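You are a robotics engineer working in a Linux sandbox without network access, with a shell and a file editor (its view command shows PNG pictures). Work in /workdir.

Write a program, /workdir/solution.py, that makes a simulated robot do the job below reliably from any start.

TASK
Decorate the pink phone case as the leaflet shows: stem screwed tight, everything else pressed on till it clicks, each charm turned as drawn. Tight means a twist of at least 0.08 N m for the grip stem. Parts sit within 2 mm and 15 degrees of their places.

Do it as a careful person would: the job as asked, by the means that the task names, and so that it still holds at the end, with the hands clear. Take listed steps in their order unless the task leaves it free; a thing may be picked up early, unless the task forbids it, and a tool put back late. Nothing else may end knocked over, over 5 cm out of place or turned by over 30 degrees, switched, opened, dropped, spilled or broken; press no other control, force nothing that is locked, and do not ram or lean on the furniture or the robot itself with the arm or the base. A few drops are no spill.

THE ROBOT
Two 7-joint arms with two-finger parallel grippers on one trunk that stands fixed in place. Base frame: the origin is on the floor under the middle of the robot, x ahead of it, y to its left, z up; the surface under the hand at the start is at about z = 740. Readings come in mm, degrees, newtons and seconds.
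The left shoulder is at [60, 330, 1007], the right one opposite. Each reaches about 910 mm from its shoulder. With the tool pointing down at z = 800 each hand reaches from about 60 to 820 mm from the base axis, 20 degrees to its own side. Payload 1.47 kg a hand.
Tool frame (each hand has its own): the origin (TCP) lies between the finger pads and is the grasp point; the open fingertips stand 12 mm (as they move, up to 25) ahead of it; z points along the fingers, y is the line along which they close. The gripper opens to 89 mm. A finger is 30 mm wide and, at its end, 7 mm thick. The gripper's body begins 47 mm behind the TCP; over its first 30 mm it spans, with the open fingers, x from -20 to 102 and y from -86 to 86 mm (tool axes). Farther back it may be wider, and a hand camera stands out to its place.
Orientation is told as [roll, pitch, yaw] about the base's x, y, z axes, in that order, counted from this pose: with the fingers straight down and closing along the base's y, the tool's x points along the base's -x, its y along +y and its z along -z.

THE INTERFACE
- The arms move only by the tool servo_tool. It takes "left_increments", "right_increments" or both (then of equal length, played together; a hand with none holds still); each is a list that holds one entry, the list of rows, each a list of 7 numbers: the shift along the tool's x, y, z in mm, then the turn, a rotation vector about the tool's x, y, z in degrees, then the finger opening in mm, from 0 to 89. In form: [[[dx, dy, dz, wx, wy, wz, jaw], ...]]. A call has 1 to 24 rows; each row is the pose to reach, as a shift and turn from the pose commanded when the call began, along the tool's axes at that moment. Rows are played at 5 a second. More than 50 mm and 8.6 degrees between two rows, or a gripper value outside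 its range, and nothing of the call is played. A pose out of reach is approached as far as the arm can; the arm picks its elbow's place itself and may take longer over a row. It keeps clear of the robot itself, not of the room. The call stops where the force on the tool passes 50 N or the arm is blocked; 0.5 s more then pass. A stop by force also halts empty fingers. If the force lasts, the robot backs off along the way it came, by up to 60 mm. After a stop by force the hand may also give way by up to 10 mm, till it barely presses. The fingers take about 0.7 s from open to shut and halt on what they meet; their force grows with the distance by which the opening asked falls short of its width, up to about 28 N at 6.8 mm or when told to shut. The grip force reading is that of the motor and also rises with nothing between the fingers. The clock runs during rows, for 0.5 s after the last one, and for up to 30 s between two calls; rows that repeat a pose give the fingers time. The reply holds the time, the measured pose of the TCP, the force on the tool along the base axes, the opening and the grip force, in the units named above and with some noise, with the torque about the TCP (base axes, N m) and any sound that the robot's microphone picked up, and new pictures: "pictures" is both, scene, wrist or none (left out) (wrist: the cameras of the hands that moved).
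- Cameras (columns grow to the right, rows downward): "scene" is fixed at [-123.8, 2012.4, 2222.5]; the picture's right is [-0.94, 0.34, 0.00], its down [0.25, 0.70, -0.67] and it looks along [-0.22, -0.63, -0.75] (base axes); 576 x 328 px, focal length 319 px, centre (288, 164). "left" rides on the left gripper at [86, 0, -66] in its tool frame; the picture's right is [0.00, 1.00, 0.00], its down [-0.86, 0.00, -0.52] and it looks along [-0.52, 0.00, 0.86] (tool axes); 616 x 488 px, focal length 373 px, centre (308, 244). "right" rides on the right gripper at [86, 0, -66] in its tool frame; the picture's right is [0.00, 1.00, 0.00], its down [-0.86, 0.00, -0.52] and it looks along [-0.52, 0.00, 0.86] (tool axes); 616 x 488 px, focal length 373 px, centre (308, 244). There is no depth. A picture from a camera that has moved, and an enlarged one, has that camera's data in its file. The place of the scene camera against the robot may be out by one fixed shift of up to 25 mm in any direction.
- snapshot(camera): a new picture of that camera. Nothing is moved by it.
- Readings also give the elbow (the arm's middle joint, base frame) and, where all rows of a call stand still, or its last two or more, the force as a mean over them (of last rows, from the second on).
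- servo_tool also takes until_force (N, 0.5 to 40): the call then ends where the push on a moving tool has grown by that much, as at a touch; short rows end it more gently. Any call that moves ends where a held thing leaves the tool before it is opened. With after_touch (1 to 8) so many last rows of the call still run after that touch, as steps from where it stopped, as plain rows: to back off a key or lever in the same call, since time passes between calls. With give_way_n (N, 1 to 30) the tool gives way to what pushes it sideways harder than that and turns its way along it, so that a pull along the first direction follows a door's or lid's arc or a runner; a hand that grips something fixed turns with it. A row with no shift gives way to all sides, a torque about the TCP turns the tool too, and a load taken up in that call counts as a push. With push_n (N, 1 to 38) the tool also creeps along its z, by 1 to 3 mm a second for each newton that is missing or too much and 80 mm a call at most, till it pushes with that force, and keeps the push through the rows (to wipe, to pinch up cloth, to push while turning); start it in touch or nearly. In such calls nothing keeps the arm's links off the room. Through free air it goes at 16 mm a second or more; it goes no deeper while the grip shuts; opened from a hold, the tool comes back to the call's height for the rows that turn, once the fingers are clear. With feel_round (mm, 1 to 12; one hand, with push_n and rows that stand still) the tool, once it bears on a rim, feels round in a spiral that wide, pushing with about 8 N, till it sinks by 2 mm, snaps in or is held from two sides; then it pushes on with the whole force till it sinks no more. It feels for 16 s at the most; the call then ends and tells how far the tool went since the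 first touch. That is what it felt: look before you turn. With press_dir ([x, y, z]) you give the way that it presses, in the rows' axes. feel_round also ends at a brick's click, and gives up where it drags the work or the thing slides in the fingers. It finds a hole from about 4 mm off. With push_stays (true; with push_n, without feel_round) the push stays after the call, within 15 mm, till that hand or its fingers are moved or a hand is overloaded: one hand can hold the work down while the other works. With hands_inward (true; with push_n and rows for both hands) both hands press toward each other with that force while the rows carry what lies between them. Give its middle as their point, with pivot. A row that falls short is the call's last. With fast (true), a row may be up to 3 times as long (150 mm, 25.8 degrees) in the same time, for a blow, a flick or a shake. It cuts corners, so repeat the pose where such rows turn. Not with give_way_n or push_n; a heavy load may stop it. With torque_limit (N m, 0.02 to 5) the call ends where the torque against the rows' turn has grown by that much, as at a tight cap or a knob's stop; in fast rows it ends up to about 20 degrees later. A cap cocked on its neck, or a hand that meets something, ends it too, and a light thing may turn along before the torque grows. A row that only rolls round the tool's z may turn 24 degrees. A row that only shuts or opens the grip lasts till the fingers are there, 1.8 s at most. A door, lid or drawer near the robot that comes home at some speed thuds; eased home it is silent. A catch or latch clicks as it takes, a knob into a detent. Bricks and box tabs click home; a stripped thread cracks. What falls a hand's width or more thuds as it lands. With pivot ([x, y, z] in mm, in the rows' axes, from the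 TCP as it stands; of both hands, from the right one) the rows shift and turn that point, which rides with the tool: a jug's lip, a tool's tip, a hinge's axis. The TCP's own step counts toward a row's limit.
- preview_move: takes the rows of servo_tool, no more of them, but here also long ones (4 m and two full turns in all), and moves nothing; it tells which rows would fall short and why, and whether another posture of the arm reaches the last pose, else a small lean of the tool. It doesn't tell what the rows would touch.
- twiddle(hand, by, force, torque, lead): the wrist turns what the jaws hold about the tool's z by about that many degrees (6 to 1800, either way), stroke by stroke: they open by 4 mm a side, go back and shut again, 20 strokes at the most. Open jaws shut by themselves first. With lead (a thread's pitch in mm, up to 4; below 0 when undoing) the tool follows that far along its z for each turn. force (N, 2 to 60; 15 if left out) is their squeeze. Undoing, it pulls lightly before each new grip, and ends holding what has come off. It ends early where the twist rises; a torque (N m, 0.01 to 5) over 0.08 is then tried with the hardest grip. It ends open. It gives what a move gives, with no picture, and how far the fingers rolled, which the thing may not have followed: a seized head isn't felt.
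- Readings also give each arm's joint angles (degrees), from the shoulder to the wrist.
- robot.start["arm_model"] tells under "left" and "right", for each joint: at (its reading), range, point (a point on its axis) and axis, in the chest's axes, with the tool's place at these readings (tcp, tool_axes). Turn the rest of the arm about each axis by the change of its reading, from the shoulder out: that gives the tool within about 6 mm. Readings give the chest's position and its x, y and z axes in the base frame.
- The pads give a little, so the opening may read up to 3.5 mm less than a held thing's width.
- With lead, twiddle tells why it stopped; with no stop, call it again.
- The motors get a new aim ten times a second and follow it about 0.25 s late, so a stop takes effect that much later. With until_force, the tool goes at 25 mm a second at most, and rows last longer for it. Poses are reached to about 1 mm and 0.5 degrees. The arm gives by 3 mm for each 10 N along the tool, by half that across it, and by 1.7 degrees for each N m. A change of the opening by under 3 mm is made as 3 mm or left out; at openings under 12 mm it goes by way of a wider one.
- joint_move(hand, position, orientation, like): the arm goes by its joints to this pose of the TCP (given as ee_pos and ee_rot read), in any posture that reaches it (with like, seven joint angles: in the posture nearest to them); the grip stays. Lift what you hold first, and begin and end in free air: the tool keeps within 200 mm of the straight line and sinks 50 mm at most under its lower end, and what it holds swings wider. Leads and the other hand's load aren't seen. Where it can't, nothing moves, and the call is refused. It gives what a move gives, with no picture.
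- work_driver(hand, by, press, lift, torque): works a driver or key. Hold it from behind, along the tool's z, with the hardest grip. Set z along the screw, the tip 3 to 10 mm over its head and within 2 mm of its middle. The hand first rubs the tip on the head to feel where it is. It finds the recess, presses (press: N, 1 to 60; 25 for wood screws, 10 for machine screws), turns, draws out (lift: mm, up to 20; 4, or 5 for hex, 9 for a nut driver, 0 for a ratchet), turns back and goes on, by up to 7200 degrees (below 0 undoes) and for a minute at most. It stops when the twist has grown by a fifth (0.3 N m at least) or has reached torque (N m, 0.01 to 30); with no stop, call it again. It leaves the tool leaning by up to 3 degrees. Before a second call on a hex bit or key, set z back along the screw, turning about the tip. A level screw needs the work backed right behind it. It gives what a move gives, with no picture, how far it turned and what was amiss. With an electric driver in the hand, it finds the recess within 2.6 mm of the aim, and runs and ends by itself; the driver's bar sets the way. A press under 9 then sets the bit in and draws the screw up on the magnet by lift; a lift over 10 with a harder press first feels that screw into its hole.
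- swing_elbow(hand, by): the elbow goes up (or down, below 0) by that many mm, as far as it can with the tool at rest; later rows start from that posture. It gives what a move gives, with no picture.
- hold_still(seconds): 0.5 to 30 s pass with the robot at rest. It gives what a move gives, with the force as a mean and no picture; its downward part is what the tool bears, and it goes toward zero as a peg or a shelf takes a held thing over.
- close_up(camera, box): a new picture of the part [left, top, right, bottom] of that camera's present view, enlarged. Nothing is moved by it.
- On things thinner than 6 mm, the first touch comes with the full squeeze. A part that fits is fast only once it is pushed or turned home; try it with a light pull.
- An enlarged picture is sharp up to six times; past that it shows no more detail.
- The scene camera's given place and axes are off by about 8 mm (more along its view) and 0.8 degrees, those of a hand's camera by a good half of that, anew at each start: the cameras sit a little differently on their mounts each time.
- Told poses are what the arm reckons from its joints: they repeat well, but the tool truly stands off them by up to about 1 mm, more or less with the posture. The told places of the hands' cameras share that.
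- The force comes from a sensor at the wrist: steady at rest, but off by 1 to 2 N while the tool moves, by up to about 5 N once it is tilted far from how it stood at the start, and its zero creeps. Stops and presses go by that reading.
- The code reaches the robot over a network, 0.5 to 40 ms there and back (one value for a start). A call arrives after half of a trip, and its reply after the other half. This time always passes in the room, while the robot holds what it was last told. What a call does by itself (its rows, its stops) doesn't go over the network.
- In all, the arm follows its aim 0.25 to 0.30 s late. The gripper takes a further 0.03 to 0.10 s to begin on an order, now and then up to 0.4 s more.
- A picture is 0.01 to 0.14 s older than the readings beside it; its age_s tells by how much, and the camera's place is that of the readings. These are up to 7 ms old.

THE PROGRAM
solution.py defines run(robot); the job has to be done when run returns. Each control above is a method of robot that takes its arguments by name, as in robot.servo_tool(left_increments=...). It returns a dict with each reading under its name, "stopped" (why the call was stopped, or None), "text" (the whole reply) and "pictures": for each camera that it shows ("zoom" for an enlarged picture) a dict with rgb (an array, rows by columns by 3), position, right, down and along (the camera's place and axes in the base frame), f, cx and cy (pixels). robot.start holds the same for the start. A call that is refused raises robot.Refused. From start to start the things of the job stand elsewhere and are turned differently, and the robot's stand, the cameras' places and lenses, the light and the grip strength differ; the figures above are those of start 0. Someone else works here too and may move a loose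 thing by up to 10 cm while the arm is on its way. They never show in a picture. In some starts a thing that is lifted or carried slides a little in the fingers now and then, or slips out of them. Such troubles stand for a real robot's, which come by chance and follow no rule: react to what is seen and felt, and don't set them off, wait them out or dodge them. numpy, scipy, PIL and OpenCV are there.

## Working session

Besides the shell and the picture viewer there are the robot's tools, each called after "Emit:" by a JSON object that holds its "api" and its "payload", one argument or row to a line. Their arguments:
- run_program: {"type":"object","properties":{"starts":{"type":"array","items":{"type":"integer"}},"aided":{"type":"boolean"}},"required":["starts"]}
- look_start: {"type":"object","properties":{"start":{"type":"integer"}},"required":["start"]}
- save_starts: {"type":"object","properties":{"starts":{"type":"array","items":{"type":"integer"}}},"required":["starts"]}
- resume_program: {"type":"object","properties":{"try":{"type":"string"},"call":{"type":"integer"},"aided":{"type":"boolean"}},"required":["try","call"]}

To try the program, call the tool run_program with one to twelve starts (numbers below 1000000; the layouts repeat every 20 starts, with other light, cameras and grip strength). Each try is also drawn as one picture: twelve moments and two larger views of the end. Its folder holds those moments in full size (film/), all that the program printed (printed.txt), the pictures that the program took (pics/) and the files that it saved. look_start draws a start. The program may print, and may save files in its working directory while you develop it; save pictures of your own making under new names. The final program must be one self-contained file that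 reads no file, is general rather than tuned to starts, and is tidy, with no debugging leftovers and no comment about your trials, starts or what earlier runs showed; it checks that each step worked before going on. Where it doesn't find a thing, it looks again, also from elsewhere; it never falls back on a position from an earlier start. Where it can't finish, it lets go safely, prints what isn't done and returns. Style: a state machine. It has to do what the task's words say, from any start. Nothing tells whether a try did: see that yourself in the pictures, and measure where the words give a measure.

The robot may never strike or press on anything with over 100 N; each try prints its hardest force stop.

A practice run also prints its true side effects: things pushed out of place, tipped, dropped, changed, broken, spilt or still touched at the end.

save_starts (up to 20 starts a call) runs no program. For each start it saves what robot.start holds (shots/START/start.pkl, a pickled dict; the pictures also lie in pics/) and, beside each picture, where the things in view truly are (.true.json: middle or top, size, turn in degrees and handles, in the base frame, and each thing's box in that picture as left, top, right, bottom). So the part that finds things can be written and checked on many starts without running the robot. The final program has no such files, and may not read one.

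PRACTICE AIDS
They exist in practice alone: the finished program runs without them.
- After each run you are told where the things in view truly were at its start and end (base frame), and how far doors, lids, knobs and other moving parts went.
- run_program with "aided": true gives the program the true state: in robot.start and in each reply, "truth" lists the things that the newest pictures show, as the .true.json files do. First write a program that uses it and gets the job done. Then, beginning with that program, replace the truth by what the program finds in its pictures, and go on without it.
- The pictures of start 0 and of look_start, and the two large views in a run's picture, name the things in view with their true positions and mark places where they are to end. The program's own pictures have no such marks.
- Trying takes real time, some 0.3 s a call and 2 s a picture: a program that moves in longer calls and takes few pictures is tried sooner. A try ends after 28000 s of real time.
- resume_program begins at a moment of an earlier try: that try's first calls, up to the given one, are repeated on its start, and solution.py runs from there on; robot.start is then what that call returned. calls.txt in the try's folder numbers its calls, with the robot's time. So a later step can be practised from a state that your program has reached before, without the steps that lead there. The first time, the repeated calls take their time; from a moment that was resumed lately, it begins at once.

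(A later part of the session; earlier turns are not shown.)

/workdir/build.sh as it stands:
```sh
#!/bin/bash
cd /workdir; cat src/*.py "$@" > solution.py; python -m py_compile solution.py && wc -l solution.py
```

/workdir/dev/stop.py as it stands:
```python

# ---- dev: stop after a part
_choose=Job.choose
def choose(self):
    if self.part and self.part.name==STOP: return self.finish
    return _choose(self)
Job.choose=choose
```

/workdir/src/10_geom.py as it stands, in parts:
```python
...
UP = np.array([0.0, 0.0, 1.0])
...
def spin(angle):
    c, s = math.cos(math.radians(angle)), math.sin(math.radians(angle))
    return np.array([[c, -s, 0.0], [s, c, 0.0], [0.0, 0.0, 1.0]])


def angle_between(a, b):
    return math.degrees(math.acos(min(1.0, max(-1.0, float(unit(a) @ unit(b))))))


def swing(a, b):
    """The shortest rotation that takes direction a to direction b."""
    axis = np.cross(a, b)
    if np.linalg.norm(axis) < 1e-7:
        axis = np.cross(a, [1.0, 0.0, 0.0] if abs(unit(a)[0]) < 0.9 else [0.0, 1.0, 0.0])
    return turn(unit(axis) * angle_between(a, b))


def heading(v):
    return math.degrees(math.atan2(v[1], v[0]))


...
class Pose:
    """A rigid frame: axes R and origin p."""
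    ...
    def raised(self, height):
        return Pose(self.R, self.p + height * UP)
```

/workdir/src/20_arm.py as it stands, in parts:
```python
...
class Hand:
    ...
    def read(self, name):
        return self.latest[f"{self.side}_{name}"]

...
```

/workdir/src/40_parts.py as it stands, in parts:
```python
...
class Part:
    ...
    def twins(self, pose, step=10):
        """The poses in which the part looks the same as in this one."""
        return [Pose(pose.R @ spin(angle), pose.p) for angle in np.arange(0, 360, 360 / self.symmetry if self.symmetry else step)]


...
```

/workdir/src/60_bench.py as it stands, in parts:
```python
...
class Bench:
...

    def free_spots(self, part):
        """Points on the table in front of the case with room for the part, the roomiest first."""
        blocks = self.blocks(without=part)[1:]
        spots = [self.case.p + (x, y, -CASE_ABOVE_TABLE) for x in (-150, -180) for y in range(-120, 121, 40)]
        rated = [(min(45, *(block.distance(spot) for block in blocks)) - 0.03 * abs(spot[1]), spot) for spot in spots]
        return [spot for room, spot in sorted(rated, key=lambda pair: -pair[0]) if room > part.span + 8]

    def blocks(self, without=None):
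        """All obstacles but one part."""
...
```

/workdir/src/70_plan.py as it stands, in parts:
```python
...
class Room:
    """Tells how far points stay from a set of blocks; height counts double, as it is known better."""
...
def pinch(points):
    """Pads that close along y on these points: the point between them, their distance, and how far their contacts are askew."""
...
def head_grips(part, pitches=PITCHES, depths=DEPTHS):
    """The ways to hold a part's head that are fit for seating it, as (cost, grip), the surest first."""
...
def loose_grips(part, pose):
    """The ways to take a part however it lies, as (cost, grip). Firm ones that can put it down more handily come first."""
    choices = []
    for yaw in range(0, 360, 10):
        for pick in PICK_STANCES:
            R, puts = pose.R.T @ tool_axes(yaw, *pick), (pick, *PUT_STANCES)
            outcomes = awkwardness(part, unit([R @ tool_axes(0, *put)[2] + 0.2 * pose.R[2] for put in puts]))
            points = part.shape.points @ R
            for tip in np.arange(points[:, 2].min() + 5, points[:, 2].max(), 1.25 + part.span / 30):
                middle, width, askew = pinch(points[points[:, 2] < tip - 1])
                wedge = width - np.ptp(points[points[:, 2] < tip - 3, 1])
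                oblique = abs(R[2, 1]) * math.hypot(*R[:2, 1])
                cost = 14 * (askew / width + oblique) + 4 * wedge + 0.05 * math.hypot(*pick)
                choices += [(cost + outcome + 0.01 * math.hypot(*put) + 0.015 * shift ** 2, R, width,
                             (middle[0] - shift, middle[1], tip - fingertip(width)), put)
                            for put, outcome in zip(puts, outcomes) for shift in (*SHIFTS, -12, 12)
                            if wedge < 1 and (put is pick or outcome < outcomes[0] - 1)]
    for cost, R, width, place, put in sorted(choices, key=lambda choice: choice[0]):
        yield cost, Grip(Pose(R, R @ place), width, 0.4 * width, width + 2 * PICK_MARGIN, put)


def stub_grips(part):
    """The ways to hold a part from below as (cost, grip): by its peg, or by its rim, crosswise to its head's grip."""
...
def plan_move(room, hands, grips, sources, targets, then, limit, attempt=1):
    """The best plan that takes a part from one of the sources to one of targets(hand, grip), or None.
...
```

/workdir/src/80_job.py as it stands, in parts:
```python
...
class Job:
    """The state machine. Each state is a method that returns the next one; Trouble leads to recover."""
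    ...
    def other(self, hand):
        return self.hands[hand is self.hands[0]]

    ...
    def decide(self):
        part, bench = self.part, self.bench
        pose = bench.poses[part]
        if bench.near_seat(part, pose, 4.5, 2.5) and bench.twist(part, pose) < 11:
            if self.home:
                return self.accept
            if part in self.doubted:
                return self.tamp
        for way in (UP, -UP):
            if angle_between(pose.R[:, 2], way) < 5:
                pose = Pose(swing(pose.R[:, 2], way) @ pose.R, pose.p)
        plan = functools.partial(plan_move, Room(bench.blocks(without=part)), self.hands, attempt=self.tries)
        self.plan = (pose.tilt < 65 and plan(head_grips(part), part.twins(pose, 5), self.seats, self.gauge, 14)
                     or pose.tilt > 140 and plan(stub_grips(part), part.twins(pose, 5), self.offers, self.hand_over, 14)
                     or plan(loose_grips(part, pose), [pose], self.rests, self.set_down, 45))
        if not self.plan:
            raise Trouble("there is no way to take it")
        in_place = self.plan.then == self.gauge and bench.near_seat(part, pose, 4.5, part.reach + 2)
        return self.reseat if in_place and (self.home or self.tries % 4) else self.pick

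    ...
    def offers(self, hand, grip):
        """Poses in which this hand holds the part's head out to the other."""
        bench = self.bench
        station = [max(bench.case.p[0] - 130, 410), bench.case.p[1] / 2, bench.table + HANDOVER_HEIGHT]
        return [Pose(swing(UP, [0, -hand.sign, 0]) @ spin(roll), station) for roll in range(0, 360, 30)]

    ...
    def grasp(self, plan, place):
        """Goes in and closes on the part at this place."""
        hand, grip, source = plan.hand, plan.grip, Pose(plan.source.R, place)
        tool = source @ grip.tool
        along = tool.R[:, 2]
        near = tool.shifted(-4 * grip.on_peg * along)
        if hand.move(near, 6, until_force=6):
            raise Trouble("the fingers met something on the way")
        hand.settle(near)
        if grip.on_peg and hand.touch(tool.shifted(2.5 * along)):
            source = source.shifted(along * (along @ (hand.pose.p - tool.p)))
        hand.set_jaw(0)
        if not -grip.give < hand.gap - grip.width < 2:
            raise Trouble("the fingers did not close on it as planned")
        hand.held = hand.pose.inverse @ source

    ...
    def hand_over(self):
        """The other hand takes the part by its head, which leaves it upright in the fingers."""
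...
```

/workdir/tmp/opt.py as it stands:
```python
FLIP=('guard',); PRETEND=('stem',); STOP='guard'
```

```bash
cd /workdir; python - <<'E'
def sub(f,a,b):
    s=open(f).read(); assert s.count(a)==1,(f,a,s.count(a)); open(f,'w').write(s.replace(a,b))
P='src/70_plan.py'; J='src/80_job.py'
sub(P,'''                middle, width, askew = pinch(points[points[:, 2] < tip - 1])
                wedge = width - np.ptp(points[points[:, 2] < tip - 3, 1])
                oblique = abs(R[2, 1]) * math.hypot(*R[:2, 1])
                cost = 14 * (askew / width + oblique) + 4 * wedge + 0.05 * math.hypot(*pick)
''','''                covered = points[points[:, 2] < tip - 1]
                middle, width, askew = pinch(covered)
                wedge = width - np.ptp(points[points[:, 2] < tip - 3, 1])
                cornered = max(0, width - min(np.ptp(covered @ spin(angle)[1]) for angle in (-15, 15)))
                cost = 10 * askew / width + 14 * oblique + 4 * wedge + 1.5 * cornered + 0.05 * math.hypot(*pick)
''')
sub(P,'''            points = part.shape.points @ R
''','''            points, oblique = part.shape.points @ R, abs(R[2, 1]) * math.hypot(*R[:2, 1])
''')
sub(J,"hand.gap - grip.width < 2:","hand.gap - grip.width < 1.5 + grip.give / 4:")
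E
cat > dev/flip.py <<'E'

# ---- dev: turn parts upside down first (reverse hand-over)
_decide=Job.decide; _flipped=set()
def flip_over(self):
    global head_grips
    hg=head_grips; head_grips=lambda part,*a: stub_grips(part); self.seats=lambda *a: []
    try: return self.hand_over()
    finally: head_grips=hg; del self.seats
Job.flip_over=flip_over
def decide(self):
    part=self.part; pose=self.bench.poses[part]
    if pose.tilt>60 or self.tries>6: _flipped.add(part)
    if part in _flipped or part.name not in FLIP: return _decide(self)
    pose=Pose(swing(pose.R[:,2],UP)@pose.R,pose.p)
    self.plan=plan_move(Room(self.bench.blocks(without=part)),self.hands,head_grips(part,(0,),(0.0,)),part.twins(pose,5),lambda h,g:self.offers(self.other(h),g),self.flip_over,20)
    return self.pick if self.plan else _decide(self)
Job.decide=decide
_ch=Job.choose
def choose(self):
    self.bench.seated=list({*self.bench.seated,*[p for p in self.parts if p.name in PRETEND]})
    return _ch(self)
Job.choose=choose
E
./build.sh dev/trace.py dev/flip.py dev/stop.py tmp/opt.py; python tmp/plan_t.py 1 | cut -c1-200
```

```text
1722 solution.py
stem     T 23 h10.8: | r gaug (0, 0) lean22->T0 w26 0s | l gaug (0, 0) lean22->T0 w26 0s | l gaug (0, 0) lean22->T0 w26 0s | r gaug (0, 0) lean22->T0 w26 0s
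stem     T120 h11.8: | l set_ (50, 0) lean14->T174 w26 1s | l set_ (35, 0) lean27->T176 w26 1s | l set_ (50, 0) lean19->T172 w26 2s | l set_ (50, 0) lean14->T174 w26 1s
stem     T 90 h12.7: | r set_ (35, 0) lean14->T40 w26 2s | l set_ (0, 45) lean0->T45 w23 2s | l set_ (0, 45) lean0->T45 w23 1s | r set_ (0, -45) lean0->T45 w8 2s
stem     T180 h11.6: | l hand (0, 0) lean0->T90 w8 0s | l hand (0, 0) lean0->T90 w8 0s | r hand (0, 0) lean0->T90 w8 0s | r hand (0, 0) lean0->T90 w8 0s
guard    T 90 h15.5: | l set_ (50, 0) lean27->T12 w61 2s | l set_ (35, 0) lean0->T55 w61 2s | r set_ (0, 45) lean27->T46 w10 1s | r set_ (35, 0) lean27->T27 w61 2s
guard    T 90 h30.5: | l set_ (50, 0) lean27->T12 w31 3s | l set_ (50, 0) lean27->T12 w31 3s | l set_ (50, 0) lean27->T12 w31 3s | r set_ (50, 0) lean27->T12 w31 3s
guard    T180 h3.4: | r hand (0, 0) lean0->T90 w61 0s | l hand (0, 0) lean0->T90 w61 0s | l hand (0, 0) lean0->T90 w61 0s | r hand (0, 0) lean0->T90 w61 0s
round    T 32 h7.5: | l gaug (0, 0) lean31->T0 w17 0s | l set_ (0, 0) lean0->T31 w18 4s | r gaug (10, 0) lean41->T0 w17 2s | l gaug (0, 0) lean31->T0 w17 0s
round    T 90 h8.4: | l set_ (0, 45) lean0->T45 w8 1s | l set_ (0, -45) lean19->T43 w9 3s | l set_ (0, 45) lean0->T45 w9 1s | l set_ (50, 0) lean0->T40 w17 1s
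round    T180 h4.2: | l hand (0, 0) lean0->T90 w5 0s | l hand (0, 0) lean0->T90 w5 0s | r hand (0, 0) lean0->T90 w5 0s | r hand (0, 0) lean0->T90 w5 0s
star     T 32 h7.4: | l gaug (10, 0) lean22->T0 w19 0s | l set_ (0, 0) lean0->T31 w20 1s | l gaug (16, 0) lean17->T0 w19 0s | l gaug (-10, 0) lean22->T0 w19 0s
star     T 25 h7.6: | r gaug (-5, 0) lean20->T0 w19 0s | l set_ (0, 0) lean0->T25 w21 2s | l set_ (-28, 0) lean9->T4 w19 1s | r gaug (-5, 0) lean20->T0 w19 0s
star     T 90 h8.5: | r set_ (0, 45) lean0->T45 w8 1s | l set_ (50, 0) lean20->T41 w13 2s | l set_ (0, 45) lean0->T45 w8 1s | l set_ (0, 45) lean0->T45 w8 1s
star     T180 h4.2: | l hand (0, 0) lean0->T90 w5 0s | l hand (0, 0) lean0->T90 w5 0s | r hand (0, 0) lean0->T90 w5 0s | r hand (0, 0) lean0->T90 w5 0s
heart    T 46 h7.3: | r set_ (50, 0) lean9->T5 w16 1s | l set_ (-15, 0) lean14->T45 w10 3s | r set_ (50, 0) lean0->T66 w17 3s | r set_ (50, 0) lean9->T5 w16 1s
heart    T 33 h7.6: | r gaug (-5, 0) lean28->T0 w17 0s | l set_ (0, 0) lean0->T33 w19 2s | l set_ (0, -20) lean19->T33 w17 2s | l gaug (-5, 0) lean28->T0 w17 0s
heart    T 34 h6.6: | l gaug (0, 0) lean33->T0 w18 0s | l set_ (0, 10) lean9->T33 w19 2s | l gaug (-23, 0) lean10->T0 w18 0s | r gaug (0, 0) lean33->T0 w18 0s
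heart    T 90 h6.7: | l set_ (0, 45) lean0->T45 w8 1s | l set_ (0, 45) lean9->T136 w12 2s | r set_ (0, -45) lean0->T45 w9 1s | r set_ (0, 45) lean0->T134 w9 1s
heart    T 90 h9.3: | l set_ (0, -45) lean19->T45 w8 1s | l set_ (20, 0) lean20->T62 w18 3s | l set_ (20, 0) lean14->T55 w19 2s | l set_ (0, -45) lean19->T44 w8 1s
heart    T180 h4.2: | r hand (0, 0) lean0->T90 w5 0s | l hand (0, 0) lean0->T90 w5 0s | r hand (0, 0) lean0->T90 w5 0s | r hand (0, 0) lean0->T90 w5 0s
square   T 36 h7.4: | r gaug (0, 0) lean36->T0 w15 0s | l set_ (-15, 0) lean14->T36 w17 2s | l set_ (0, 0) lean0->T36 w15 1s | r gaug (0, 0) lean36->T0 w15 0s
square   T 25 h7.9: | l gaug (5, 0) lean21->T0 w15 0s | l gaug (-16, 0) lean17->T0 w15 0s | r set_ (0, 0) lean0->T25 w21 1s | l gaug (-5, 0) lean21->T0 w15 0s
square   T 90 h7.6: | r set_ (50, 0) lean0->T40 w15 1s | l set_ (50, 0) lean0->T45 w17 2s | r set_ (0, -45) lean19->T44 w8 1s | l set_ (35, 0) lean14->T40 w15 1s
square   T 90 h7.3: | l set_ (0, 45) lean0->T45 w8 1s | l set_ (20, 0) lean14->T55 w15 2s | l set_ (20, 0) lean14->T55 w15 1s | l set_ (0, 45) lean0->T45 w8 1s
square   T180 h4.1: | r hand (0, 0) lean0->T90 w5 0s | l hand (0, 0) lean0->T90 w5 0s | l hand (0, 0) lean0->T90 w5 0s | r hand (0, 0) lean0->T90 w5 0s
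triangle T180 h4.2: | l hand (0, 0) lean0->T90 w5 0s | l hand (0, 0) lean0->T90 w5 0s | l hand (0, 0) lean0->T90 w5 0s | r hand (0, 0) lean0->T90 w5 0s
triangle T 48 h6.5: | l set_ (50, 0) lean0->T2 w19 1s | l set_ (0, 0) lean0->T48 w19 1s | r set_ (0, 0) lean0->T48 w19 2s | r set_ (0, 0) lean0->T48 w19 2s
triangle T 90 h5.5: | l set_ (0, 45) lean0->T45 w8 1s | l set_ (0, 0) lean0->T90 w9 2s | r set_ (0, -45) lean0->T45 w8 1s | r set_ (0, -45) lean0->T45 w8 1s
hexagon  T 34 h7.4: | r gaug (10, 0) lean25->T0 w16 0s | r set_ (-28, 0) lean19->T4 w16 1s | l set_ (35, 0) lean19->T6 w17 2s | r gaug (10, 0) lean25->T0 w16 0s
hexagon  T 90 h8.0: | r set_ (50, 0) lean0->T40 w19 1s | l set_ (0, 45) lean0->T45 w8 1s | l set_ (0, 45) lean0->T45 w8 1s | r set_ (35, 0) lean0->T55 w19 2s
hexagon  T180 h4.2: | r hand (0, 0) lean0->T90 w5 0s | l hand (0, 0) lean0->T90 w5 0s | r hand (0, 0) lean0->T90 w5 0s | r hand (0, 0) lean0->T90 w5 0s
diamond  T 44 h6.7: | r set_ (50, 0) lean9->T9 w12 1s | r set_ (50, 0) lean19->T9 w13 1s | r set_ (0, -10) lean9->T43 w12 1s | l set_ (50, 0) lean9->T9 w13 1s
diamond  T 90 h5.9: | l set_ (0, 45) lean14->T44 w8 1s | l set_ (0, 45) lean14->T44 w8 1s | r set_ (50, 0) lean10->T44 w15 2s | l set_ (0, 45) lean19->T135 w8 1s
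diamond  T 90 h6.3: | r set_ (0, 45) lean27->T42 w8 2s | l set_ (0, 45) lean9->T131 w14 2s | l set_ (50, 0) lean9->T58 w17 1s | l set_ (0, -45) lean14->T45 w8 1s
diamond  T180 h4.3: | r hand (0, 0) lean0->T90 w5 0s | l hand (0, 0) lean0->T90 w5 0s | l hand (0, 0) lean0->T90 w5 0s | r hand (0, 0) lean0->T90 w5 0s
disc     T 90 h17.0: | r set_ (50, 0) lean15->T25 w34 2s | l set_ (50, 0) lean19->T38 w34 2s | l set_ (50, 0) lean20->T38 w34 2s | r set_ (50, 0) lean14->T25 w34 2s
disc     T180 h4.7: | r hand (0, 0) lean0->T90 w34 0s | l hand (0, 0) lean0->T90 w34 0s | r hand (0, 0) lean0->T90 w34 0s | r hand (0, 0) lean0->T90 w34 0s
```

Emit:
{"api": "run_program", "payload": {
  "starts": [70,72,64],
  "aided": true
}}

```text
start 70: the program ran to its end; ended at 97 s after 73 calls; force stops 0; side effects: none; picture: runs/036_start70/film.png
truly, at the start (base frame, mm): star charm middle [538.0, 159.0, 758.0], turned -159.0 degrees; round charm middle [598.0, 170.0, 754.0], turned -90.0 degrees; triangle charm middle [575.0, -181.0, 754.0], turned -115.0 degrees; square charm middle [498.0, 170.0, 754.0], turned -60.0 degrees; heart charm middle [523.0, -180.0, 754.0], turned -50.0 degrees; diamond charm middle [598.0, -130.0, 754.0], turned -120.0 degrees; hexagon charm middle [573.0, 220.0, 754.0], turned -75.0 degrees; camera guard middle [411.0, 117.0, 744.0], turned -108.0 degrees; grip stem middle [498.0, -130.0, 759.0], turned -90.0 degrees; grip disc middle [360.0, 25.0, 745.0], turned 60.0 degrees; pentagon charm middle [549.0, -130.0, 754.0], turned -65.0 degrees; charm case middle [538.0, 20.0, 762.0], turned -90.0 degrees; oval charm middle [523.0, 220.0, 754.0], turned -65.0 degrees; leaflet middle [798.0, -34.0, 873.0], turned -81.0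 degrees
truly, at the end (base frame, mm): star charm middle [538.0, 159.0, 758.0], turned -159.0 degrees; round charm middle [598.0, 170.0, 754.0], turned -90.0 degrees; square charm middle [498.0, 170.0, 754.0], turned -60.0 degrees; heart charm middle [523.0, -180.0, 754.0], turned -50.0 degrees; camera guard middle [585.0, 39.0, 770.0], turned -90.0 degrees; grip stem middle [498.0, -130.0, 759.0], turned -90.0 degrees; grip disc middle [360.0, 25.0, 745.0], turned 60.0 degrees; purple lead middle [438.0, 515.0, 742.0]; pocket power bank middle [673.0, 545.0, 771.0], turned -90.0 degrees
Not done: round, star, heart, square, triangle, hexagon, diamond, disc

start 72: the program ran to its end; ended at 99 s after 74 calls; force stops 0; side effects: none; picture: runs/036_start72/film.png
truly, at the start (base frame, mm): star charm middle [549.0, 120.0, 754.0], turned -70.0 degrees; round charm middle [598.0, 120.0, 754.0], turned -90.0 degrees; triangle charm middle [575.0, -231.0, 754.0], turned -115.0 degrees; square charm middle [498.0, 120.0, 754.0], turned -60.0 degrees; heart charm middle [529.0, -241.0, 758.0], turned -96.0 degrees; diamond charm middle [598.0, -180.0, 754.0], turned -120.0 degrees; hexagon charm middle [573.0, 170.0, 754.0], turned -75.0 degrees; camera guard middle [648.0, 64.0, 744.0], turned 137.0 degrees; grip stem middle [498.0, -180.0, 759.0], turned -90.0 degrees; grip disc middle [408.0, 91.0, 745.0], turned -177.0 degrees; oval charm middle [523.0, 170.0, 754.0], turned -65.0 degrees; charm case middle [538.0, -30.0, 762.0], turned -90.0 degrees; pentagon charm middle [549.0, -180.0, 754.0], turned -65.0 degrees; small purple plug middle [557.0, 441.0, 744.0], turned -90.0 degrees; purple lead middle [438.0, 465.0, 742.0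]; leaflet middle [837.0, 47.0, 873.0], turned -101.0 degrees
truly, at the end (base frame, mm): star charm middle [549.0, 120.0, 754.0], turned -70.0 degrees; round charm middle [598.0, 120.0, 754.0], turned -90.0 degrees; square charm middle [498.0, 120.0, 754.0], turned -60.0 degrees; heart charm middle [529.0, -241.0, 758.0], turned -96.0 degrees; camera guard middle [585.0, -10.0, 770.0], turned 90.0 degrees; grip stem middle [498.0, -180.0, 759.0], turned -90.0 degrees; grip disc middle [408.0, 91.0, 745.0], turned -177.0 degrees
Not done: round, star, heart, square, triangle, hexagon, diamond, disc

start 64: the program ran to its end; ended at 109 s after 70 calls; force stops 0; side effects: none; picture: runs/036_start64/film.png
truly, at the start (base frame, mm): star charm middle [639.0, 265.0, 758.0], turned -80.0 degrees; round charm middle [698.0, 270.0, 754.0], turned -90.0 degrees; square charm middle [598.0, 270.0, 754.0], turned -60.0 degrees; camera guard middle [594.0, 409.0, 744.0], turned -2.0 degrees; purple lead middle [538.0, 615.0, 742.0]
truly, at the end (base frame, mm): star charm middle [639.0, 265.0, 758.0], turned -80.0 degrees; round charm middle [698.0, 270.0, 754.0], turned -90.0 degrees; square charm middle [598.0, 270.0, 754.0], turned -60.0 degrees; camera guard middle [685.0, 139.0, 770.0], turned -90.0 degrees; grip stem middle [598.0, -30.0, 759.0], turned -90.0 degrees; grip disc middle [475.0, -169.0, 745.0], turned 162.0 degrees; purple lead middle [538.0, 615.0, 742.0]
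Not done: round, star, heart, square, triangle, hexagon, diamond, disc
```

```bash
cd /workdir; python dev/sum.py 036
```

```text
##### 036_start64

53.2 guard: T0 l(gaug,0,0,-0) =>z770 y-90 T0 FINISH !!round, star, heart, square, triangle, hexagon, diamond, disc
##### 036_start70

43.7 guard: T0 l(gaug,0,0,-0) =>z770 y-90 T0 FINISH !!round, star, heart, square, triangle, hexagon, diamond, disc
##### 036_start72

45.4 guard: T0 l(gaug,0,0,-0) =>z770 y90 T0 FINISH !!round, star, heart, square, triangle, hexagon, diamond, disc
```

```bash
cd /workdir; sed -i 's/head_grips(part,(0,),(0.0,))/head_grips(part,(0,),(0.8,))/' dev/flip.py; ./build.sh dev/trace.py dev/flip.py dev/stop.py tmp/opt.py
```

```text
1722 solution.py
```

Emit:
{"api": "run_program", "payload": {
  "starts": [70,72,64],
  "aided": true
}}

```text
start 70: the program ran to its end; ended at 810 s after 511 calls; force stops 0; side effects: none; picture: runs/037_start70/film.png
truly, at the start (base frame, mm): star charm middle [538.0, 159.0, 758.0], turned -159.0 degrees; round charm middle [598.0, 170.0, 754.0], turned -90.0 degrees; triangle charm middle [575.0, -181.0, 754.0], turned -115.0 degrees; square charm middle [498.0, 170.0, 754.0], turned -60.0 degrees; heart charm middle [523.0, -180.0, 754.0], turned -50.0 degrees; diamond charm middle [598.0, -130.0, 754.0], turned -120.0 degrees; hexagon charm middle [573.0, 220.0, 754.0], turned -75.0 degrees; camera guard middle [411.0, 117.0, 744.0], turned -108.0 degrees; grip stem middle [498.0, -130.0, 759.0], turned -90.0 degrees; grip disc middle [360.0, 25.0, 745.0], turned 60.0 degrees; pentagon charm middle [549.0, -130.0, 754.0], turned -65.0 degrees; charm case middle [538.0, 20.0, 762.0], turned -90.0 degrees; oval charm middle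 [523.0, 220.0, 754.0], turned -65.0 degrees; leaflet middle [798.0, -34.0, 873.0], turned -81.0 degrees
truly, at the end (base frame, mm): 
guard: it is no longer where it was
guard: stopped in row 5 (left hand): the held thing left the tool; the commanded pose is now the measured one
guard: stopped in row 4 (right hand): the held thing left the tool; the commanded pose is now the measured one
guard: the fingers met something on the way
Not done: guard, round, star, heart, square, triangle, hexagon, diamond, disc

start 72: the program ran to its end; ended at 1099 s after 658 calls; force stops 0; side effects: none; picture: runs/037_start72/film.png
truly, at the start (base frame, mm): star charm middle [549.0, 120.0, 754.0], turned -70.0 degrees; round charm middle [598.0, 120.0, 754.0], turned -90.0 degrees; triangle charm middle [575.0, -231.0, 754.0], turned -115.0 degrees; square charm middle [498.0, 120.0, 754.0], turned -60.0 degrees; heart charm middle [529.0, -241.0, 758.0], turned -96.0 degrees; diamond charm middle [598.0, -180.0, 754.0], turned -120.0 degrees; hexagon charm middle [573.0, 170.0, 754.0], turned -75.0 degrees; camera guard middle [648.0, 64.0, 744.0], turned 137.0 degrees; grip stem middle [498.0, -180.0, 759.0], turned -90.0 degrees; grip disc middle [408.0, 91.0, 745.0], turned -177.0 degrees; oval charm middle [523.0, 170.0, 754.0], turned -65.0 degrees; charm case middle [538.0, -30.0, 762.0], turned -90.0 degrees; pentagon charm middle [549.0, -180.0, 754.0], turned -65.0 degrees; small purple plug middle [557.0, 441.0, 744.0], turned -90.0 degrees; purple lead middle [438.0, 465.0, 742.0]; leaflet middle [837.0, 47.0, 873.0], turned -101.0 degrees
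truly, at the end (base frame, mm): star charm middle [549.0, 120.0, 754.0], turned -70.0 degrees; square charm middle [498.0, 120.0, 754.0], turned -60.0 degrees; camera guard middle [360.0, 11.0, 744.0], turned -140.0 degrees; grip stem middle [498.0, -180.0, 759.0], turned -90.0 degrees; grip disc middle [408.0, 91.0, 745.0], turned -177.0 degrees; pentagon charm middle [549.0, -180.0, 754.0], turned -65.0 degrees
guard: stopped in row 5 (left hand): the held thing left the tool; the commanded pose is now the measured one
Not done: guard, round, star, heart, square, triangle, hexagon, diamond, disc

start 64: the program ran to its end; ended at 1155 s after 673 calls; force stops 0; side effects: none; picture: runs/037_start64/film.png
truly, at the start (base frame, mm): star charm middle [639.0, 265.0, 758.0], turned -80.0 degrees; round charm middle [698.0, 270.0, 754.0], turned -90.0 degrees; square charm middle [598.0, 270.0, 754.0], turned -60.0 degrees; camera guard middle [594.0, 409.0, 744.0], turned -2.0 degrees; purple lead middle [538.0, 615.0, 742.0]
truly, at the end (base frame, mm): star charm middle [639.0, 265.0, 758.0], turned -80.0 degrees; square charm middle [598.0, 270.0, 754.0], turned -60.0 degrees; camera guard middle [460.0, -1.0, 744.0], turned 41.0 degrees; grip stem middle [598.0, -30.0, 759.0], turned -90.0 degrees; grip disc middle [475.0, -169.0, 745.0], turned 162.0 degrees; purple lead middle [538.0, 615.0, 742.0]
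Not done: guard, round, star, heart, square, triangle, hexagon, diamond, disc
```

```bash
cd /workdir; python dev/sum.py 037
```

```text
##### 037_start64

53.9 guard: T0 HAND_OVER SET_DOWN
119.8 guard: T179 l(set_,70,180,0) SET_DOWN
157.3 guard: T179 r(set_,81,180,-0) SET_DOWN
203.8 guard: T179 l(set_,111,180,0) SET_DOWN
255.1 guard: T179 l(set_,101,180,-1) SET_DOWN
298.4 guard: T179 l(set_,-70,180,0) SET_DOWN
344.7 guard: T179 l(set_,-100,180,1) SET_DOWN
388.3 guard: T179 r(set_,81,180,0) SET_DOWN
426.2 guard: T179 r(set_,3,180,2) SET_DOWN
467.1 guard: T179 l(set_,80,180,0) SET_DOWN
506.5 guard: T179 l(set_,-79,180,1) SET_DOWN
561.4 guard: T179 l(set_,-100,180,-1) SET_DOWN
608.0 guard: T179 r(set_,81,180,0) SET_DOWN
663.3 guard: T179 l(set_,112,180,-0) SET_DOWN
702.3 guard: T179 l(set_,82,180,-0) SET_DOWN
751.7 guard: T179 l(set_,-70,180,-0) SET_DOWN
802.2 guard: T179 l(set_,-100,180,0) SET_DOWN
845.2 guard: T179 l(set_,-78,180,0) SET_DOWN
890.8 guard: T179 r(set_,71,180,-0) SET_DOWN
928.4 guard: T179 l(set_,101,180,-2) SET_DOWN
975.2 guard: T179 l(set_,100,180,0) SET_DOWN
1017.1 guard: T179 l(set_,-71,180,0) SET_DOWN
1068.4 guard: T179 l(set_,-101,180,0) SET_DOWN
1111.7 guard: T179 r(set_,102,180,-0) SET_DOWN
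1150.2 guard: FINISH !!guard, round, star, heart, square, triangle, hexagon, diamond, disc
##### 037_start70

44.8 guard: T0 HAND_OVER SET_DOWN
104.0 guard: T179 r(set_,100,180,0) SET_DOWN
139.7 guard: T179 r(set_,100,180,-0) SET_DOWN
176.4 guard: T179 r(set_,99,180,-1) SET_DOWN
210.0 guard: T179 l(set_,101,180,0) !!it is no longer where it was RECOVER
236.5 guard: T179 r(set_,-87,180,-0) SET_DOWN
284.2 guard: T179 l(set_,-80,180,-1) !!stopped in row 5 (left hand): the held thing left the tool; the commanded pose is now the measured one RECOVER
320.5 guard: T179 r(set_,101,180,1) SET_DOWN
364.2 guard: T179 r(set_,-99,180,-0) SET_DOWN
402.8 guard: T179 r(set_,-99,180,-0) !!stopped in row 4 (right hand): the held thing left the tool; the commanded pose is now the measured one RECOVER
431.7 guard: T179 l(set_,-102,180,-1) SET_DOWN
473.4 guard: T179 r(set_,79,180,-0) SET_DOWN
521.3 guard: T179 r(set_,81,180,-0) SET_DOWN
556.4 guard: T179 r(set_,-101,180,0) !!the fingers met something on the way RECOVER
580.8 guard: T179 l(set_,-101,180,-0) SET_DOWN
619.1 guard: T179 r(set_,109,180,0) SET_DOWN
661.4 guard: T179 r(set_,99,180,-0) SET_DOWN
697.8 guard: T179 r(set_,-108,180,-0) SET_DOWN
734.6 guard: T179 r(set_,-78,180,-2) SET_DOWN
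767.8 guard: T179 l(set_,-68,180,0) SET_DOWN
805.4 guard: FINISH !!guard, round, star, heart, square, triangle, hexagon, diamond, disc
##### 037_start72

44.5 guard: T1 !!stopped in row 5 (left hand): the held thing left the tool; the commanded pose is now the measured one RECOVER
75.5 guard: T0 HAND_OVER SET_DOWN
128.1 guard: T179 l(set_,70,180,0) SET_DOWN
179.0 guard: T179 l(set_,70,180,-0) SET_DOWN
216.3 guard: T179 l(set_,-109,180,-0) SET_DOWN
250.1 guard: T179 l(set_,-79,180,0) SET_DOWN
299.8 guard: T179 r(set_,110,180,0) SET_DOWN
337.6 guard: T179 r(set_,-0,165,-10) SET_DOWN
385.4 guard: T179 l(set_,70,180,-0) SET_DOWN
438.0 guard: T179 l(set_,-79,180,-0) SET_DOWN
490.6 guard: T179 l(set_,-100,180,-0) SET_DOWN
535.5 guard: T179 r(set_,81,180,0) SET_DOWN
575.2 guard: T179 r(set_,2,165,-9) SET_DOWN
624.9 guard: T179 l(set_,80,180,1) SET_DOWN
673.5 guard: T179 l(set_,101,180,-1) SET_DOWN
725.5 guard: T179 l(set_,-99,180,0) SET_DOWN
775.9 guard: T179 l(set_,-99,180,0) SET_DOWN
819.9 guard: T179 r(set_,82,180,0) SET_DOWN
860.9 guard: T179 r(set_,-1,180,-0) SET_DOWN
908.6 guard: T179 l(set_,70,180,-0) SET_DOWN
959.9 guard: T179 l(set_,-80,180,-0) SET_DOWN
1013.1 guard: T179 l(set_,-101,180,0) SET_DOWN
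1058.7 guard: T179 r(set_,70,180,0) SET_DOWN
1094.5 guard: FINISH !!guard, round, star, heart, square, triangle, hexagon, diamond, disc
```

```bash
cd /workdir; grep "fit inspect" runs/037_start64/trace.txt | head -5; python - <<'E'
def sub(f,a,b):
    s=open(f).read(); assert s.count(a)==1,(f,a,s.count(a)); open(f,'w').write(s.replace(a,b))
P='src/70_plan.py'; J='src/80_job.py'; B='src/60_bench.py'
sub(P,'''    choices = []
    for yaw in range(0, 360, 10):
''','''    choices = []
    for yaw in heading(pose.R[:, 2 if 10 < pose.tilt < 170 else 0]) + np.arange(0, 360, 10):
''')
sub(J,'''        for way in (UP, -UP):
            if angle_between(pose.R[:, 2], way) < 5:
                pose = Pose(swing(pose.R[:, 2], way) @ pose.R, pose.p)
''','''        pose = bench.at_rest(part, pose)
''')
sub(B,'''    def free_spots(self, part):''','''    def at_rest(self, part, pose):
        """A pose as seen, made level if it nearly is, and laid on the table if it nearly touches."""
        for way in (UP, -UP):
            if angle_between(pose.R[:, 2], way) < 5:
                pose = Pose(swing(pose.R[:, 2], way) @ pose.R, pose.p)
        height = pose(part.shape.corners)[:, 2].min() - self.table
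        return pose.raised(-height) if height < 3 else pose

    def free_spots(self, part):''')
E
./build.sh dev/trace.py dev/flip.py dev/stop.py tmp/opt.py; python tmp/plan_t.py 1 | cut -c1-200
```

```text
  64.6  fit inspect [593.85 409.51 742.15] tilt 0.4 yaw 177.9 score 494 out 0.88 amiss 0.02 err [-0.2  0.5 -1.4] T0
 133.7  fit inspect [458.45   0.21 743.79] tilt 179.5 yaw 30.1 score 744 out 0.84 amiss 0.01 err [ 0.4  0.2 -0.7] T180
 174.7  fit inspect [460.14  -0.41 743.77] tilt 179.5 yaw 40.5 score 172 out 0.86 amiss 0.01 err [ 0.1 -0.4 -0.7] T180
 226.9  fit inspect [459.38   0.69 743.59] tilt 179.7 yaw 51.3 score 348 out 0.81 amiss 0.01 err [ 0.4 -0.3 -0.9] T180
 270.1  fit inspect [460.42   0.08 743.54] tilt 179.8 yaw 51.2 score 355 out 0.86 amiss 0.01 err [ 0.4  0.1 -1. ] T180
1728 solution.py
stem     T 23 h10.8: | r gaug (0, 0) lean22->T0 w26 0s | l gaug (0, 0) lean22->T0 w26 0s | l gaug (0, 0) lean22->T0 w26 0s | r gaug (0, 0) lean22->T0 w26 0s
stem     T120 h11.8: | l set_ (50, 0) lean27->T41 w25 1s | l set_ (35, 0) lean27->T177 w25 1s | r set_ (50, 0) lean19->T171 w26 1s | l set_ (50, 0) lean14->T175 w25 1s
stem     T 90 h12.7: | l set_ (50, 0) lean14->T25 w25 1s | l set_ (0, 45) lean0->T45 w8 1s | l set_ (0, 45) lean0->T45 w8 1s | r set_ (0, -45) lean0->T45 w8 2s
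stem     T180 h11.6: | l hand (0, 0) lean0->T90 w8 0s | l hand (0, 0) lean0->T90 w8 0s | r hand (0, 0) lean0->T90 w8 0s | r hand (0, 0) lean0->T90 w8 0s
guard    T 90 h15.5: | r set_ (0, -45) lean0->T45 w9 1s | l set_ (0, 45) lean0->T45 w9 2s | r set_ (0, 45) lean0->T45 w9 1s | r set_ (0, -45) lean0->T45 w9 2s
guard    T 90 h30.5: | r set_ (50, 0) lean27->T11 w31 3s | l set_ (50, 0) lean27->T11 w31 3s | l set_ (50, 0) lean27->T11 w31 3s | r set_ (50, 0) lean27->T11 w31 3s
guard    T180 h3.4: | r hand (0, 0) lean0->T90 w61 0s | l hand (0, 0) lean0->T90 w61 0s | l hand (0, 0) lean0->T90 w61 0s | r hand (0, 0) lean0->T90 w61 0s
round    T 32 h7.5: | l gaug (0, 0) lean31->T0 w17 0s | l set_ (0, 0) lean0->T31 w18 4s | r gaug (10, 0) lean41->T0 w17 2s | l gaug (0, 0) lean31->T0 w17 0s
round    T 90 h8.4: | l set_ (0, 45) lean0->T45 w8 1s | l set_ (0, -25) lean9->T60 w15 3s | l set_ (0, 45) lean0->T45 w8 1s | r set_ (0, -45) lean0->T45 w8 1s
round    T180 h4.2: | l hand (0, 0) lean0->T90 w5 0s | l hand (0, 0) lean0->T90 w5 0s | r hand (0, 0) lean0->T90 w5 0s | r hand (0, 0) lean0->T90 w5 0s
star     T 32 h7.4: | l gaug (10, 0) lean22->T0 w19 0s | l set_ (0, 0) lean0->T31 w20 1s | l gaug (16, 0) lean17->T0 w19 0s | l gaug (-10, 0) lean22->T0 w19 0s
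star     T 25 h7.6: | r gaug (-5, 0) lean20->T0 w19 0s | l set_ (0, 10) lean9->T25 w19 2s | l set_ (-28, 0) lean0->T2 w20 1s | r gaug (-5, 0) lean20->T0 w19 0s
star     T 90 h8.5: | r set_ (0, 45) lean0->T45 w8 1s | l set_ (0, 45) lean9->T34 w8 2s | l set_ (0, 45) lean0->T45 w8 1s | l set_ (0, -45) lean0->T45 w8 1s
star     T180 h4.2: | l hand (0, 0) lean0->T90 w5 0s | l hand (0, 0) lean0->T90 w5 0s | r hand (0, 0) lean0->T90 w5 0s | r hand (0, 0) lean0->T90 w5 0s
heart    T 46 h7.3: | l set_ (50, 0) lean0->T4 w17 1s | l set_ (20, 0) lean9->T26 w10 2s | l set_ (50, 0) lean0->T63 w17 3s | r set_ (50, 0) lean9->T5 w16 1s
heart    T 33 h7.6: | r gaug (-5, 0) lean28->T0 w17 0s | l set_ (0, 0) lean0->T33 w19 2s | l set_ (0, -20) lean19->T33 w16 2s | l gaug (-5, 0) lean28->T0 w17 0s
heart    T 34 h6.6: | l gaug (0, 0) lean33->T0 w18 0s | l set_ (0, 10) lean9->T33 w19 2s | l gaug (-23, 0) lean10->T0 w18 0s | r gaug (0, 0) lean33->T0 w18 0s
heart    T 90 h6.7: | r set_ (50, 0) lean27->T12 w10 1s | l set_ (0, 45) lean9->T135 w12 2s | r set_ (0, -45) lean0->T45 w8 1s | r set_ (0, 45) lean0->T135 w8 1s
heart    T 90 h9.3: | l set_ (0, -45) lean19->T45 w8 1s | l set_ (20, 0) lean19->T62 w18 3s | l set_ (20, 0) lean14->T55 w18 2s | l set_ (0, -45) lean19->T45 w8 1s
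heart    T180 h4.2: | r hand (0, 0) lean0->T90 w5 0s | l hand (0, 0) lean0->T90 w5 0s | r hand (0, 0) lean0->T90 w5 0s | r hand (0, 0) lean0->T90 w5 0s
square   T 36 h7.4: | r gaug (0, 0) lean36->T0 w15 0s | l set_ (0, 0) lean0->T36 w17 2s | l set_ (0, 0) lean0->T36 w15 1s | r gaug (0, 0) lean36->T0 w15 0s
square   T 25 h7.9: | l gaug (5, 0) lean21->T0 w15 0s | l gaug (-16, 0) lean17->T0 w15 0s | r set_ (0, 0) lean0->T25 w21 1s | l gaug (-5, 0) lean21->T0 w15 0s
square   T 90 h7.6: | l set_ (0, 45) lean0->T45 w8 1s | l set_ (35, 0) lean14->T43 w17 2s | r set_ (0, -45) lean19->T45 w8 1s | l set_ (0, 45) lean0->T45 w8 1s
square   T 90 h7.3: | l set_ (0, 45) lean0->T45 w8 1s | l set_ (20, 0) lean14->T54 w15 2s | l set_ (20, 0) lean14->T55 w15 2s | l set_ (0, 45) lean0->T45 w8 1s
square   T180 h4.1: | r hand (0, 0) lean0->T90 w5 0s | l hand (0, 0) lean0->T90 w5 0s | l hand (0, 0) lean0->T90 w5 0s | r hand (0, 0) lean0->T90 w5 0s
triangle T180 h4.2: | l hand (0, 0) lean0->T90 w5 0s | l hand (0, 0) lean0->T90 w5 0s | l hand (0, 0) lean0->T90 w5 0s | r hand (0, 0) lean0->T90 w5 0s
triangle T 48 h6.5: | l set_ (50, 0) lean0->T1 w19 1s | NONE 2s | r set_ (0, 0) lean0->T48 w19 2s | r set_ (0, 0) lean0->T48 w19 2s
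triangle T 90 h5.5: | l set_ (0, 45) lean0->T45 w8 1s | l set_ (0, 0) lean0->T90 w9 3s | r set_ (0, -45) lean19->T45 w8 1s | r set_ (0, -45) lean0->T45 w8 1s
hexagon  T 34 h7.4: | r gaug (10, 0) lean25->T0 w16 0s | l set_ (0, 10) lean9->T33 w17 2s | r set_ (0, 0) lean0->T33 w18 2s | r gaug (10, 0) lean25->T0 w16 0s
hexagon  T 90 h8.0: | r set_ (0, -45) lean0->T45 w8 1s | l set_ (0, 45) lean0->T45 w8 1s | l set_ (0, 45) lean0->T45 w8 1s | r set_ (0, -45) lean0->T45 w8 1s
hexagon  T180 h4.2: | r hand (0, 0) lean0->T90 w5 0s | l hand (0, 0) lean0->T90 w5 0s | r hand (0, 0) lean0->T90 w5 0s | r hand (0, 0) lean0->T90 w5 0s
diamond  T 44 h6.7: | r set_ (50, 0) lean9->T7 w13 1s | l set_ (50, 0) lean9->T7 w13 1s | r set_ (0, 10) lean9->T43 w13 1s | l set_ (50, 0) lean9->T11 w13 1s
diamond  T 90 h5.9: | l set_ (0, -45) lean14->T45 w8 1s | l set_ (0, 45) lean14->T44 w8 1s | r set_ (50, 0) lean9->T44 w15 2s | r set_ (0, -45) lean14->T44 w8 1s
diamond  T 90 h6.3: | r set_ (0, -45) lean14->T45 w8 1s | l set_ (0, 45) lean9->T128 w14 2s | r set_ (50, 0) lean9->T48 w15 3s | l set_ (0, -45) lean14->T45 w8 1s
diamond  T180 h4.3: | r hand (0, 0) lean0->T90 w5 0s | l hand (0, 0) lean0->T90 w5 0s | l hand (0, 0) lean0->T90 w5 0s | r hand (0, 0) lean0->T90 w5 0s
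disc     T 90 h17.0: | r set_ (50, 0) lean14->T25 w34 2s | l set_ (0, 45) lean0->T45 w10 2s | r set_ (0, -45) lean0->T45 w10 2s | r set_ (50, 0) lean14->T25 w34 3s
disc     T180 h4.7: | r hand (0, 0) lean0->T90 w34 0s | l hand (0, 0) lean0->T90 w34 0s | r hand (0, 0) lean0->T90 w34 0s | r hand (0, 0) lean0->T90 w34 0s
```

Emit:
{"api": "run_program", "payload": {
  "starts": [70,72,64],
  "aided": true
}}

```text
start 70: the program ran to its end; ended at 166 s after 114 calls; force stops 0; side effects: none; picture: runs/038_start70/film.png
truly, at the start (base frame, mm): star charm middle [538.0, 159.0, 758.0], turned -159.0 degrees; round charm middle [598.0, 170.0, 754.0], turned -90.0 degrees; triangle charm middle [575.0, -181.0, 754.0], turned -115.0 degrees; square charm middle [498.0, 170.0, 754.0], turned -60.0 degrees; heart charm middle [523.0, -180.0, 754.0], turned -50.0 degrees; diamond charm middle [598.0, -130.0, 754.0], turned -120.0 degrees; hexagon charm middle [573.0, 220.0, 754.0], turned -75.0 degrees; camera guard middle [411.0, 117.0, 744.0], turned -108.0 degrees; grip stem middle [498.0, -130.0, 759.0], turned -90.0 degrees; grip disc middle [360.0, 25.0, 745.0], turned 60.0 degrees; pentagon charm middle [549.0, -130.0, 754.0], turned -65.0 degrees; charm case middle [538.0, 20.0, 762.0], turned -90.0 degrees; oval charm middle [523.0, 220.0, 754.0], turned -65.0 degrees; leaflet middle [798.0, -34.0, 873.0], turned -81.0 degrees
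truly, at the end (base frame, mm): star charm middle [538.0, 159.0, 758.0], turned -159.0 degrees; square charm middle [498.0, 170.0, 754.0], turned -60.0 degrees; heart charm middle [523.0, -180.0, 754.0], turned -50.0 degrees; camera guard middle [584.0, 39.0, 770.0], turned -90.0 degrees; grip stem middle [498.0, -130.0, 759.0], turned -90.0 degrees; grip disc middle [346.0, 13.0, 745.0], turned 45.0 degrees; purple lead middle [438.0, 515.0, 742.0]; pentagon charm middle [549.0, -130.0, 754.0], turned -65.0 degrees; pocket power bank middle [673.0, 545.0, 771.0], turned -90.0 degrees
guard: stopped in row 13 (left hand): the held thing left the tool; the commanded pose is now the measured one
Not done: round, star, heart, square, triangle, hexagon, diamond, disc

start 72: the program ran to its end; ended at 264 s after 162 calls; force stops 0; side effects: none; picture: runs/038_start72/film.png
truly, at the start (base frame, mm): star charm middle [549.0, 120.0, 754.0], turned -70.0 degrees; round charm middle [598.0, 120.0, 754.0], turned -90.0 degrees; triangle charm middle [575.0, -231.0, 754.0], turned -115.0 degrees; square charm middle [498.0, 120.0, 754.0], turned -60.0 degrees; heart charm middle [529.0, -241.0, 758.0], turned -96.0 degrees; diamond charm middle [598.0, -180.0, 754.0], turned -120.0 degrees; hexagon charm middle [573.0, 170.0, 754.0], turned -75.0 degrees; camera guard middle [648.0, 64.0, 744.0], turned 137.0 degrees; grip stem middle [498.0, -180.0, 759.0], turned -90.0 degrees; grip disc middle [408.0, 91.0, 745.0], turned -177.0 degrees; oval charm middle [523.0, 170.0, 754.0], turned -65.0 degrees; charm case middle [538.0, -30.0, 762.0], turned -90.0 degrees; pentagon charm middle [549.0, -180.0, 754.0], turned -65.0 degrees; small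 purple plug middle [557.0, 441.0, 744.0], turned -90.0 degrees; purple lead middle [438.0, 465.0, 742.0]; leaflet middle [837.0, 47.0, 873.0], turned -101.0 degrees
truly, at the end (base frame, mm): star charm middle [549.0, 120.0, 754.0], turned -70.0 degrees; round charm middle [598.0, 120.0, 754.0], turned -90.0 degrees; triangle charm middle [575.0, -231.0, 754.0], turned -115.0 degrees; square charm middle [498.0, 120.0, 754.0], turned -60.0 degrees; heart charm middle [529.0, -241.0, 758.0], turned -96.0 degrees; hexagon charm middle [573.0, 170.0, 754.0], turned -75.0 degrees; camera guard middle [585.0, -11.0, 770.0], turned 89.0 degrees; grip stem middle [498.0, -180.0, 759.0], turned -90.0 degrees; grip disc middle [408.0, 91.0, 745.0], turned -177.0 degrees; oval charm middle [523.0, 170.0, 754.0], turned -65.0 degrees; pentagon charm middle [549.0, -180.0, 754.0], turned -65.0 degrees
guard: it is no longer where it was
Not done: round, star, heart, square, triangle, hexagon, diamond, disc

start 64: the program ran to its end; ended at 227 s after 135 calls; force stops 0; side effects: none; picture: runs/038_start64/film.png
truly, at the start (base frame, mm): star charm middle [639.0, 265.0, 758.0], turned -80.0 degrees; round charm middle [698.0, 270.0, 754.0], turned -90.0 degrees; square charm middle [598.0, 270.0, 754.0], turned -60.0 degrees; camera guard middle [594.0, 409.0, 744.0], turned -2.0 degrees; purple lead middle [538.0, 615.0, 742.0]
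truly, at the end (base frame, mm): star charm middle [639.0, 265.0, 758.0], turned -80.0 degrees; round charm middle [698.0, 270.0, 754.0], turned -90.0 degrees; square charm middle [598.0, 270.0, 754.0], turned -60.0 degrees; camera guard middle [685.0, 139.0, 770.0], turned -90.0 degrees; grip stem middle [598.0, -30.0, 759.0], turned -90.0 degrees; grip disc middle [475.0, -169.0, 745.0], turned 162.0 degrees; purple lead middle [538.0, 615.0, 742.0]
Not done: round, star, heart, square, triangle, hexagon, diamond, disc
```

```bash
cd /workdir; python dev/sum.py 038
```

```text
##### 038_start64

54.9 guard: T0 HAND_OVER SET_DOWN
125.8 guard: T179 r(hand,90,180,0) HAND_OVER =>z770 y-90 T0 FINISH !!round, star, heart, square, triangle, hexagon, diamond, disc
##### 038_start70

44.7 guard: T0 !!stopped in row 13 (left hand): the held thing left the tool; the commanded pose is now the measured one RECOVER
73.7 guard: T179 l(hand,90,180,0) HAND_OVER =>z770 y-90 T0 FINISH !!round, star, heart, square, triangle, hexagon, diamond, disc
##### 038_start72

43.8 guard: T0 HAND_OVER SET_DOWN
112.1 guard: T179 r(hand,90,180,0) !!it is no longer where it was RECOVER
140.6 guard: T179 l(hand,90,180,0) HAND_OVER =>z770 y89 T0 FINISH !!round, star, heart, square, triangle, hexagon, diamond, disc
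```

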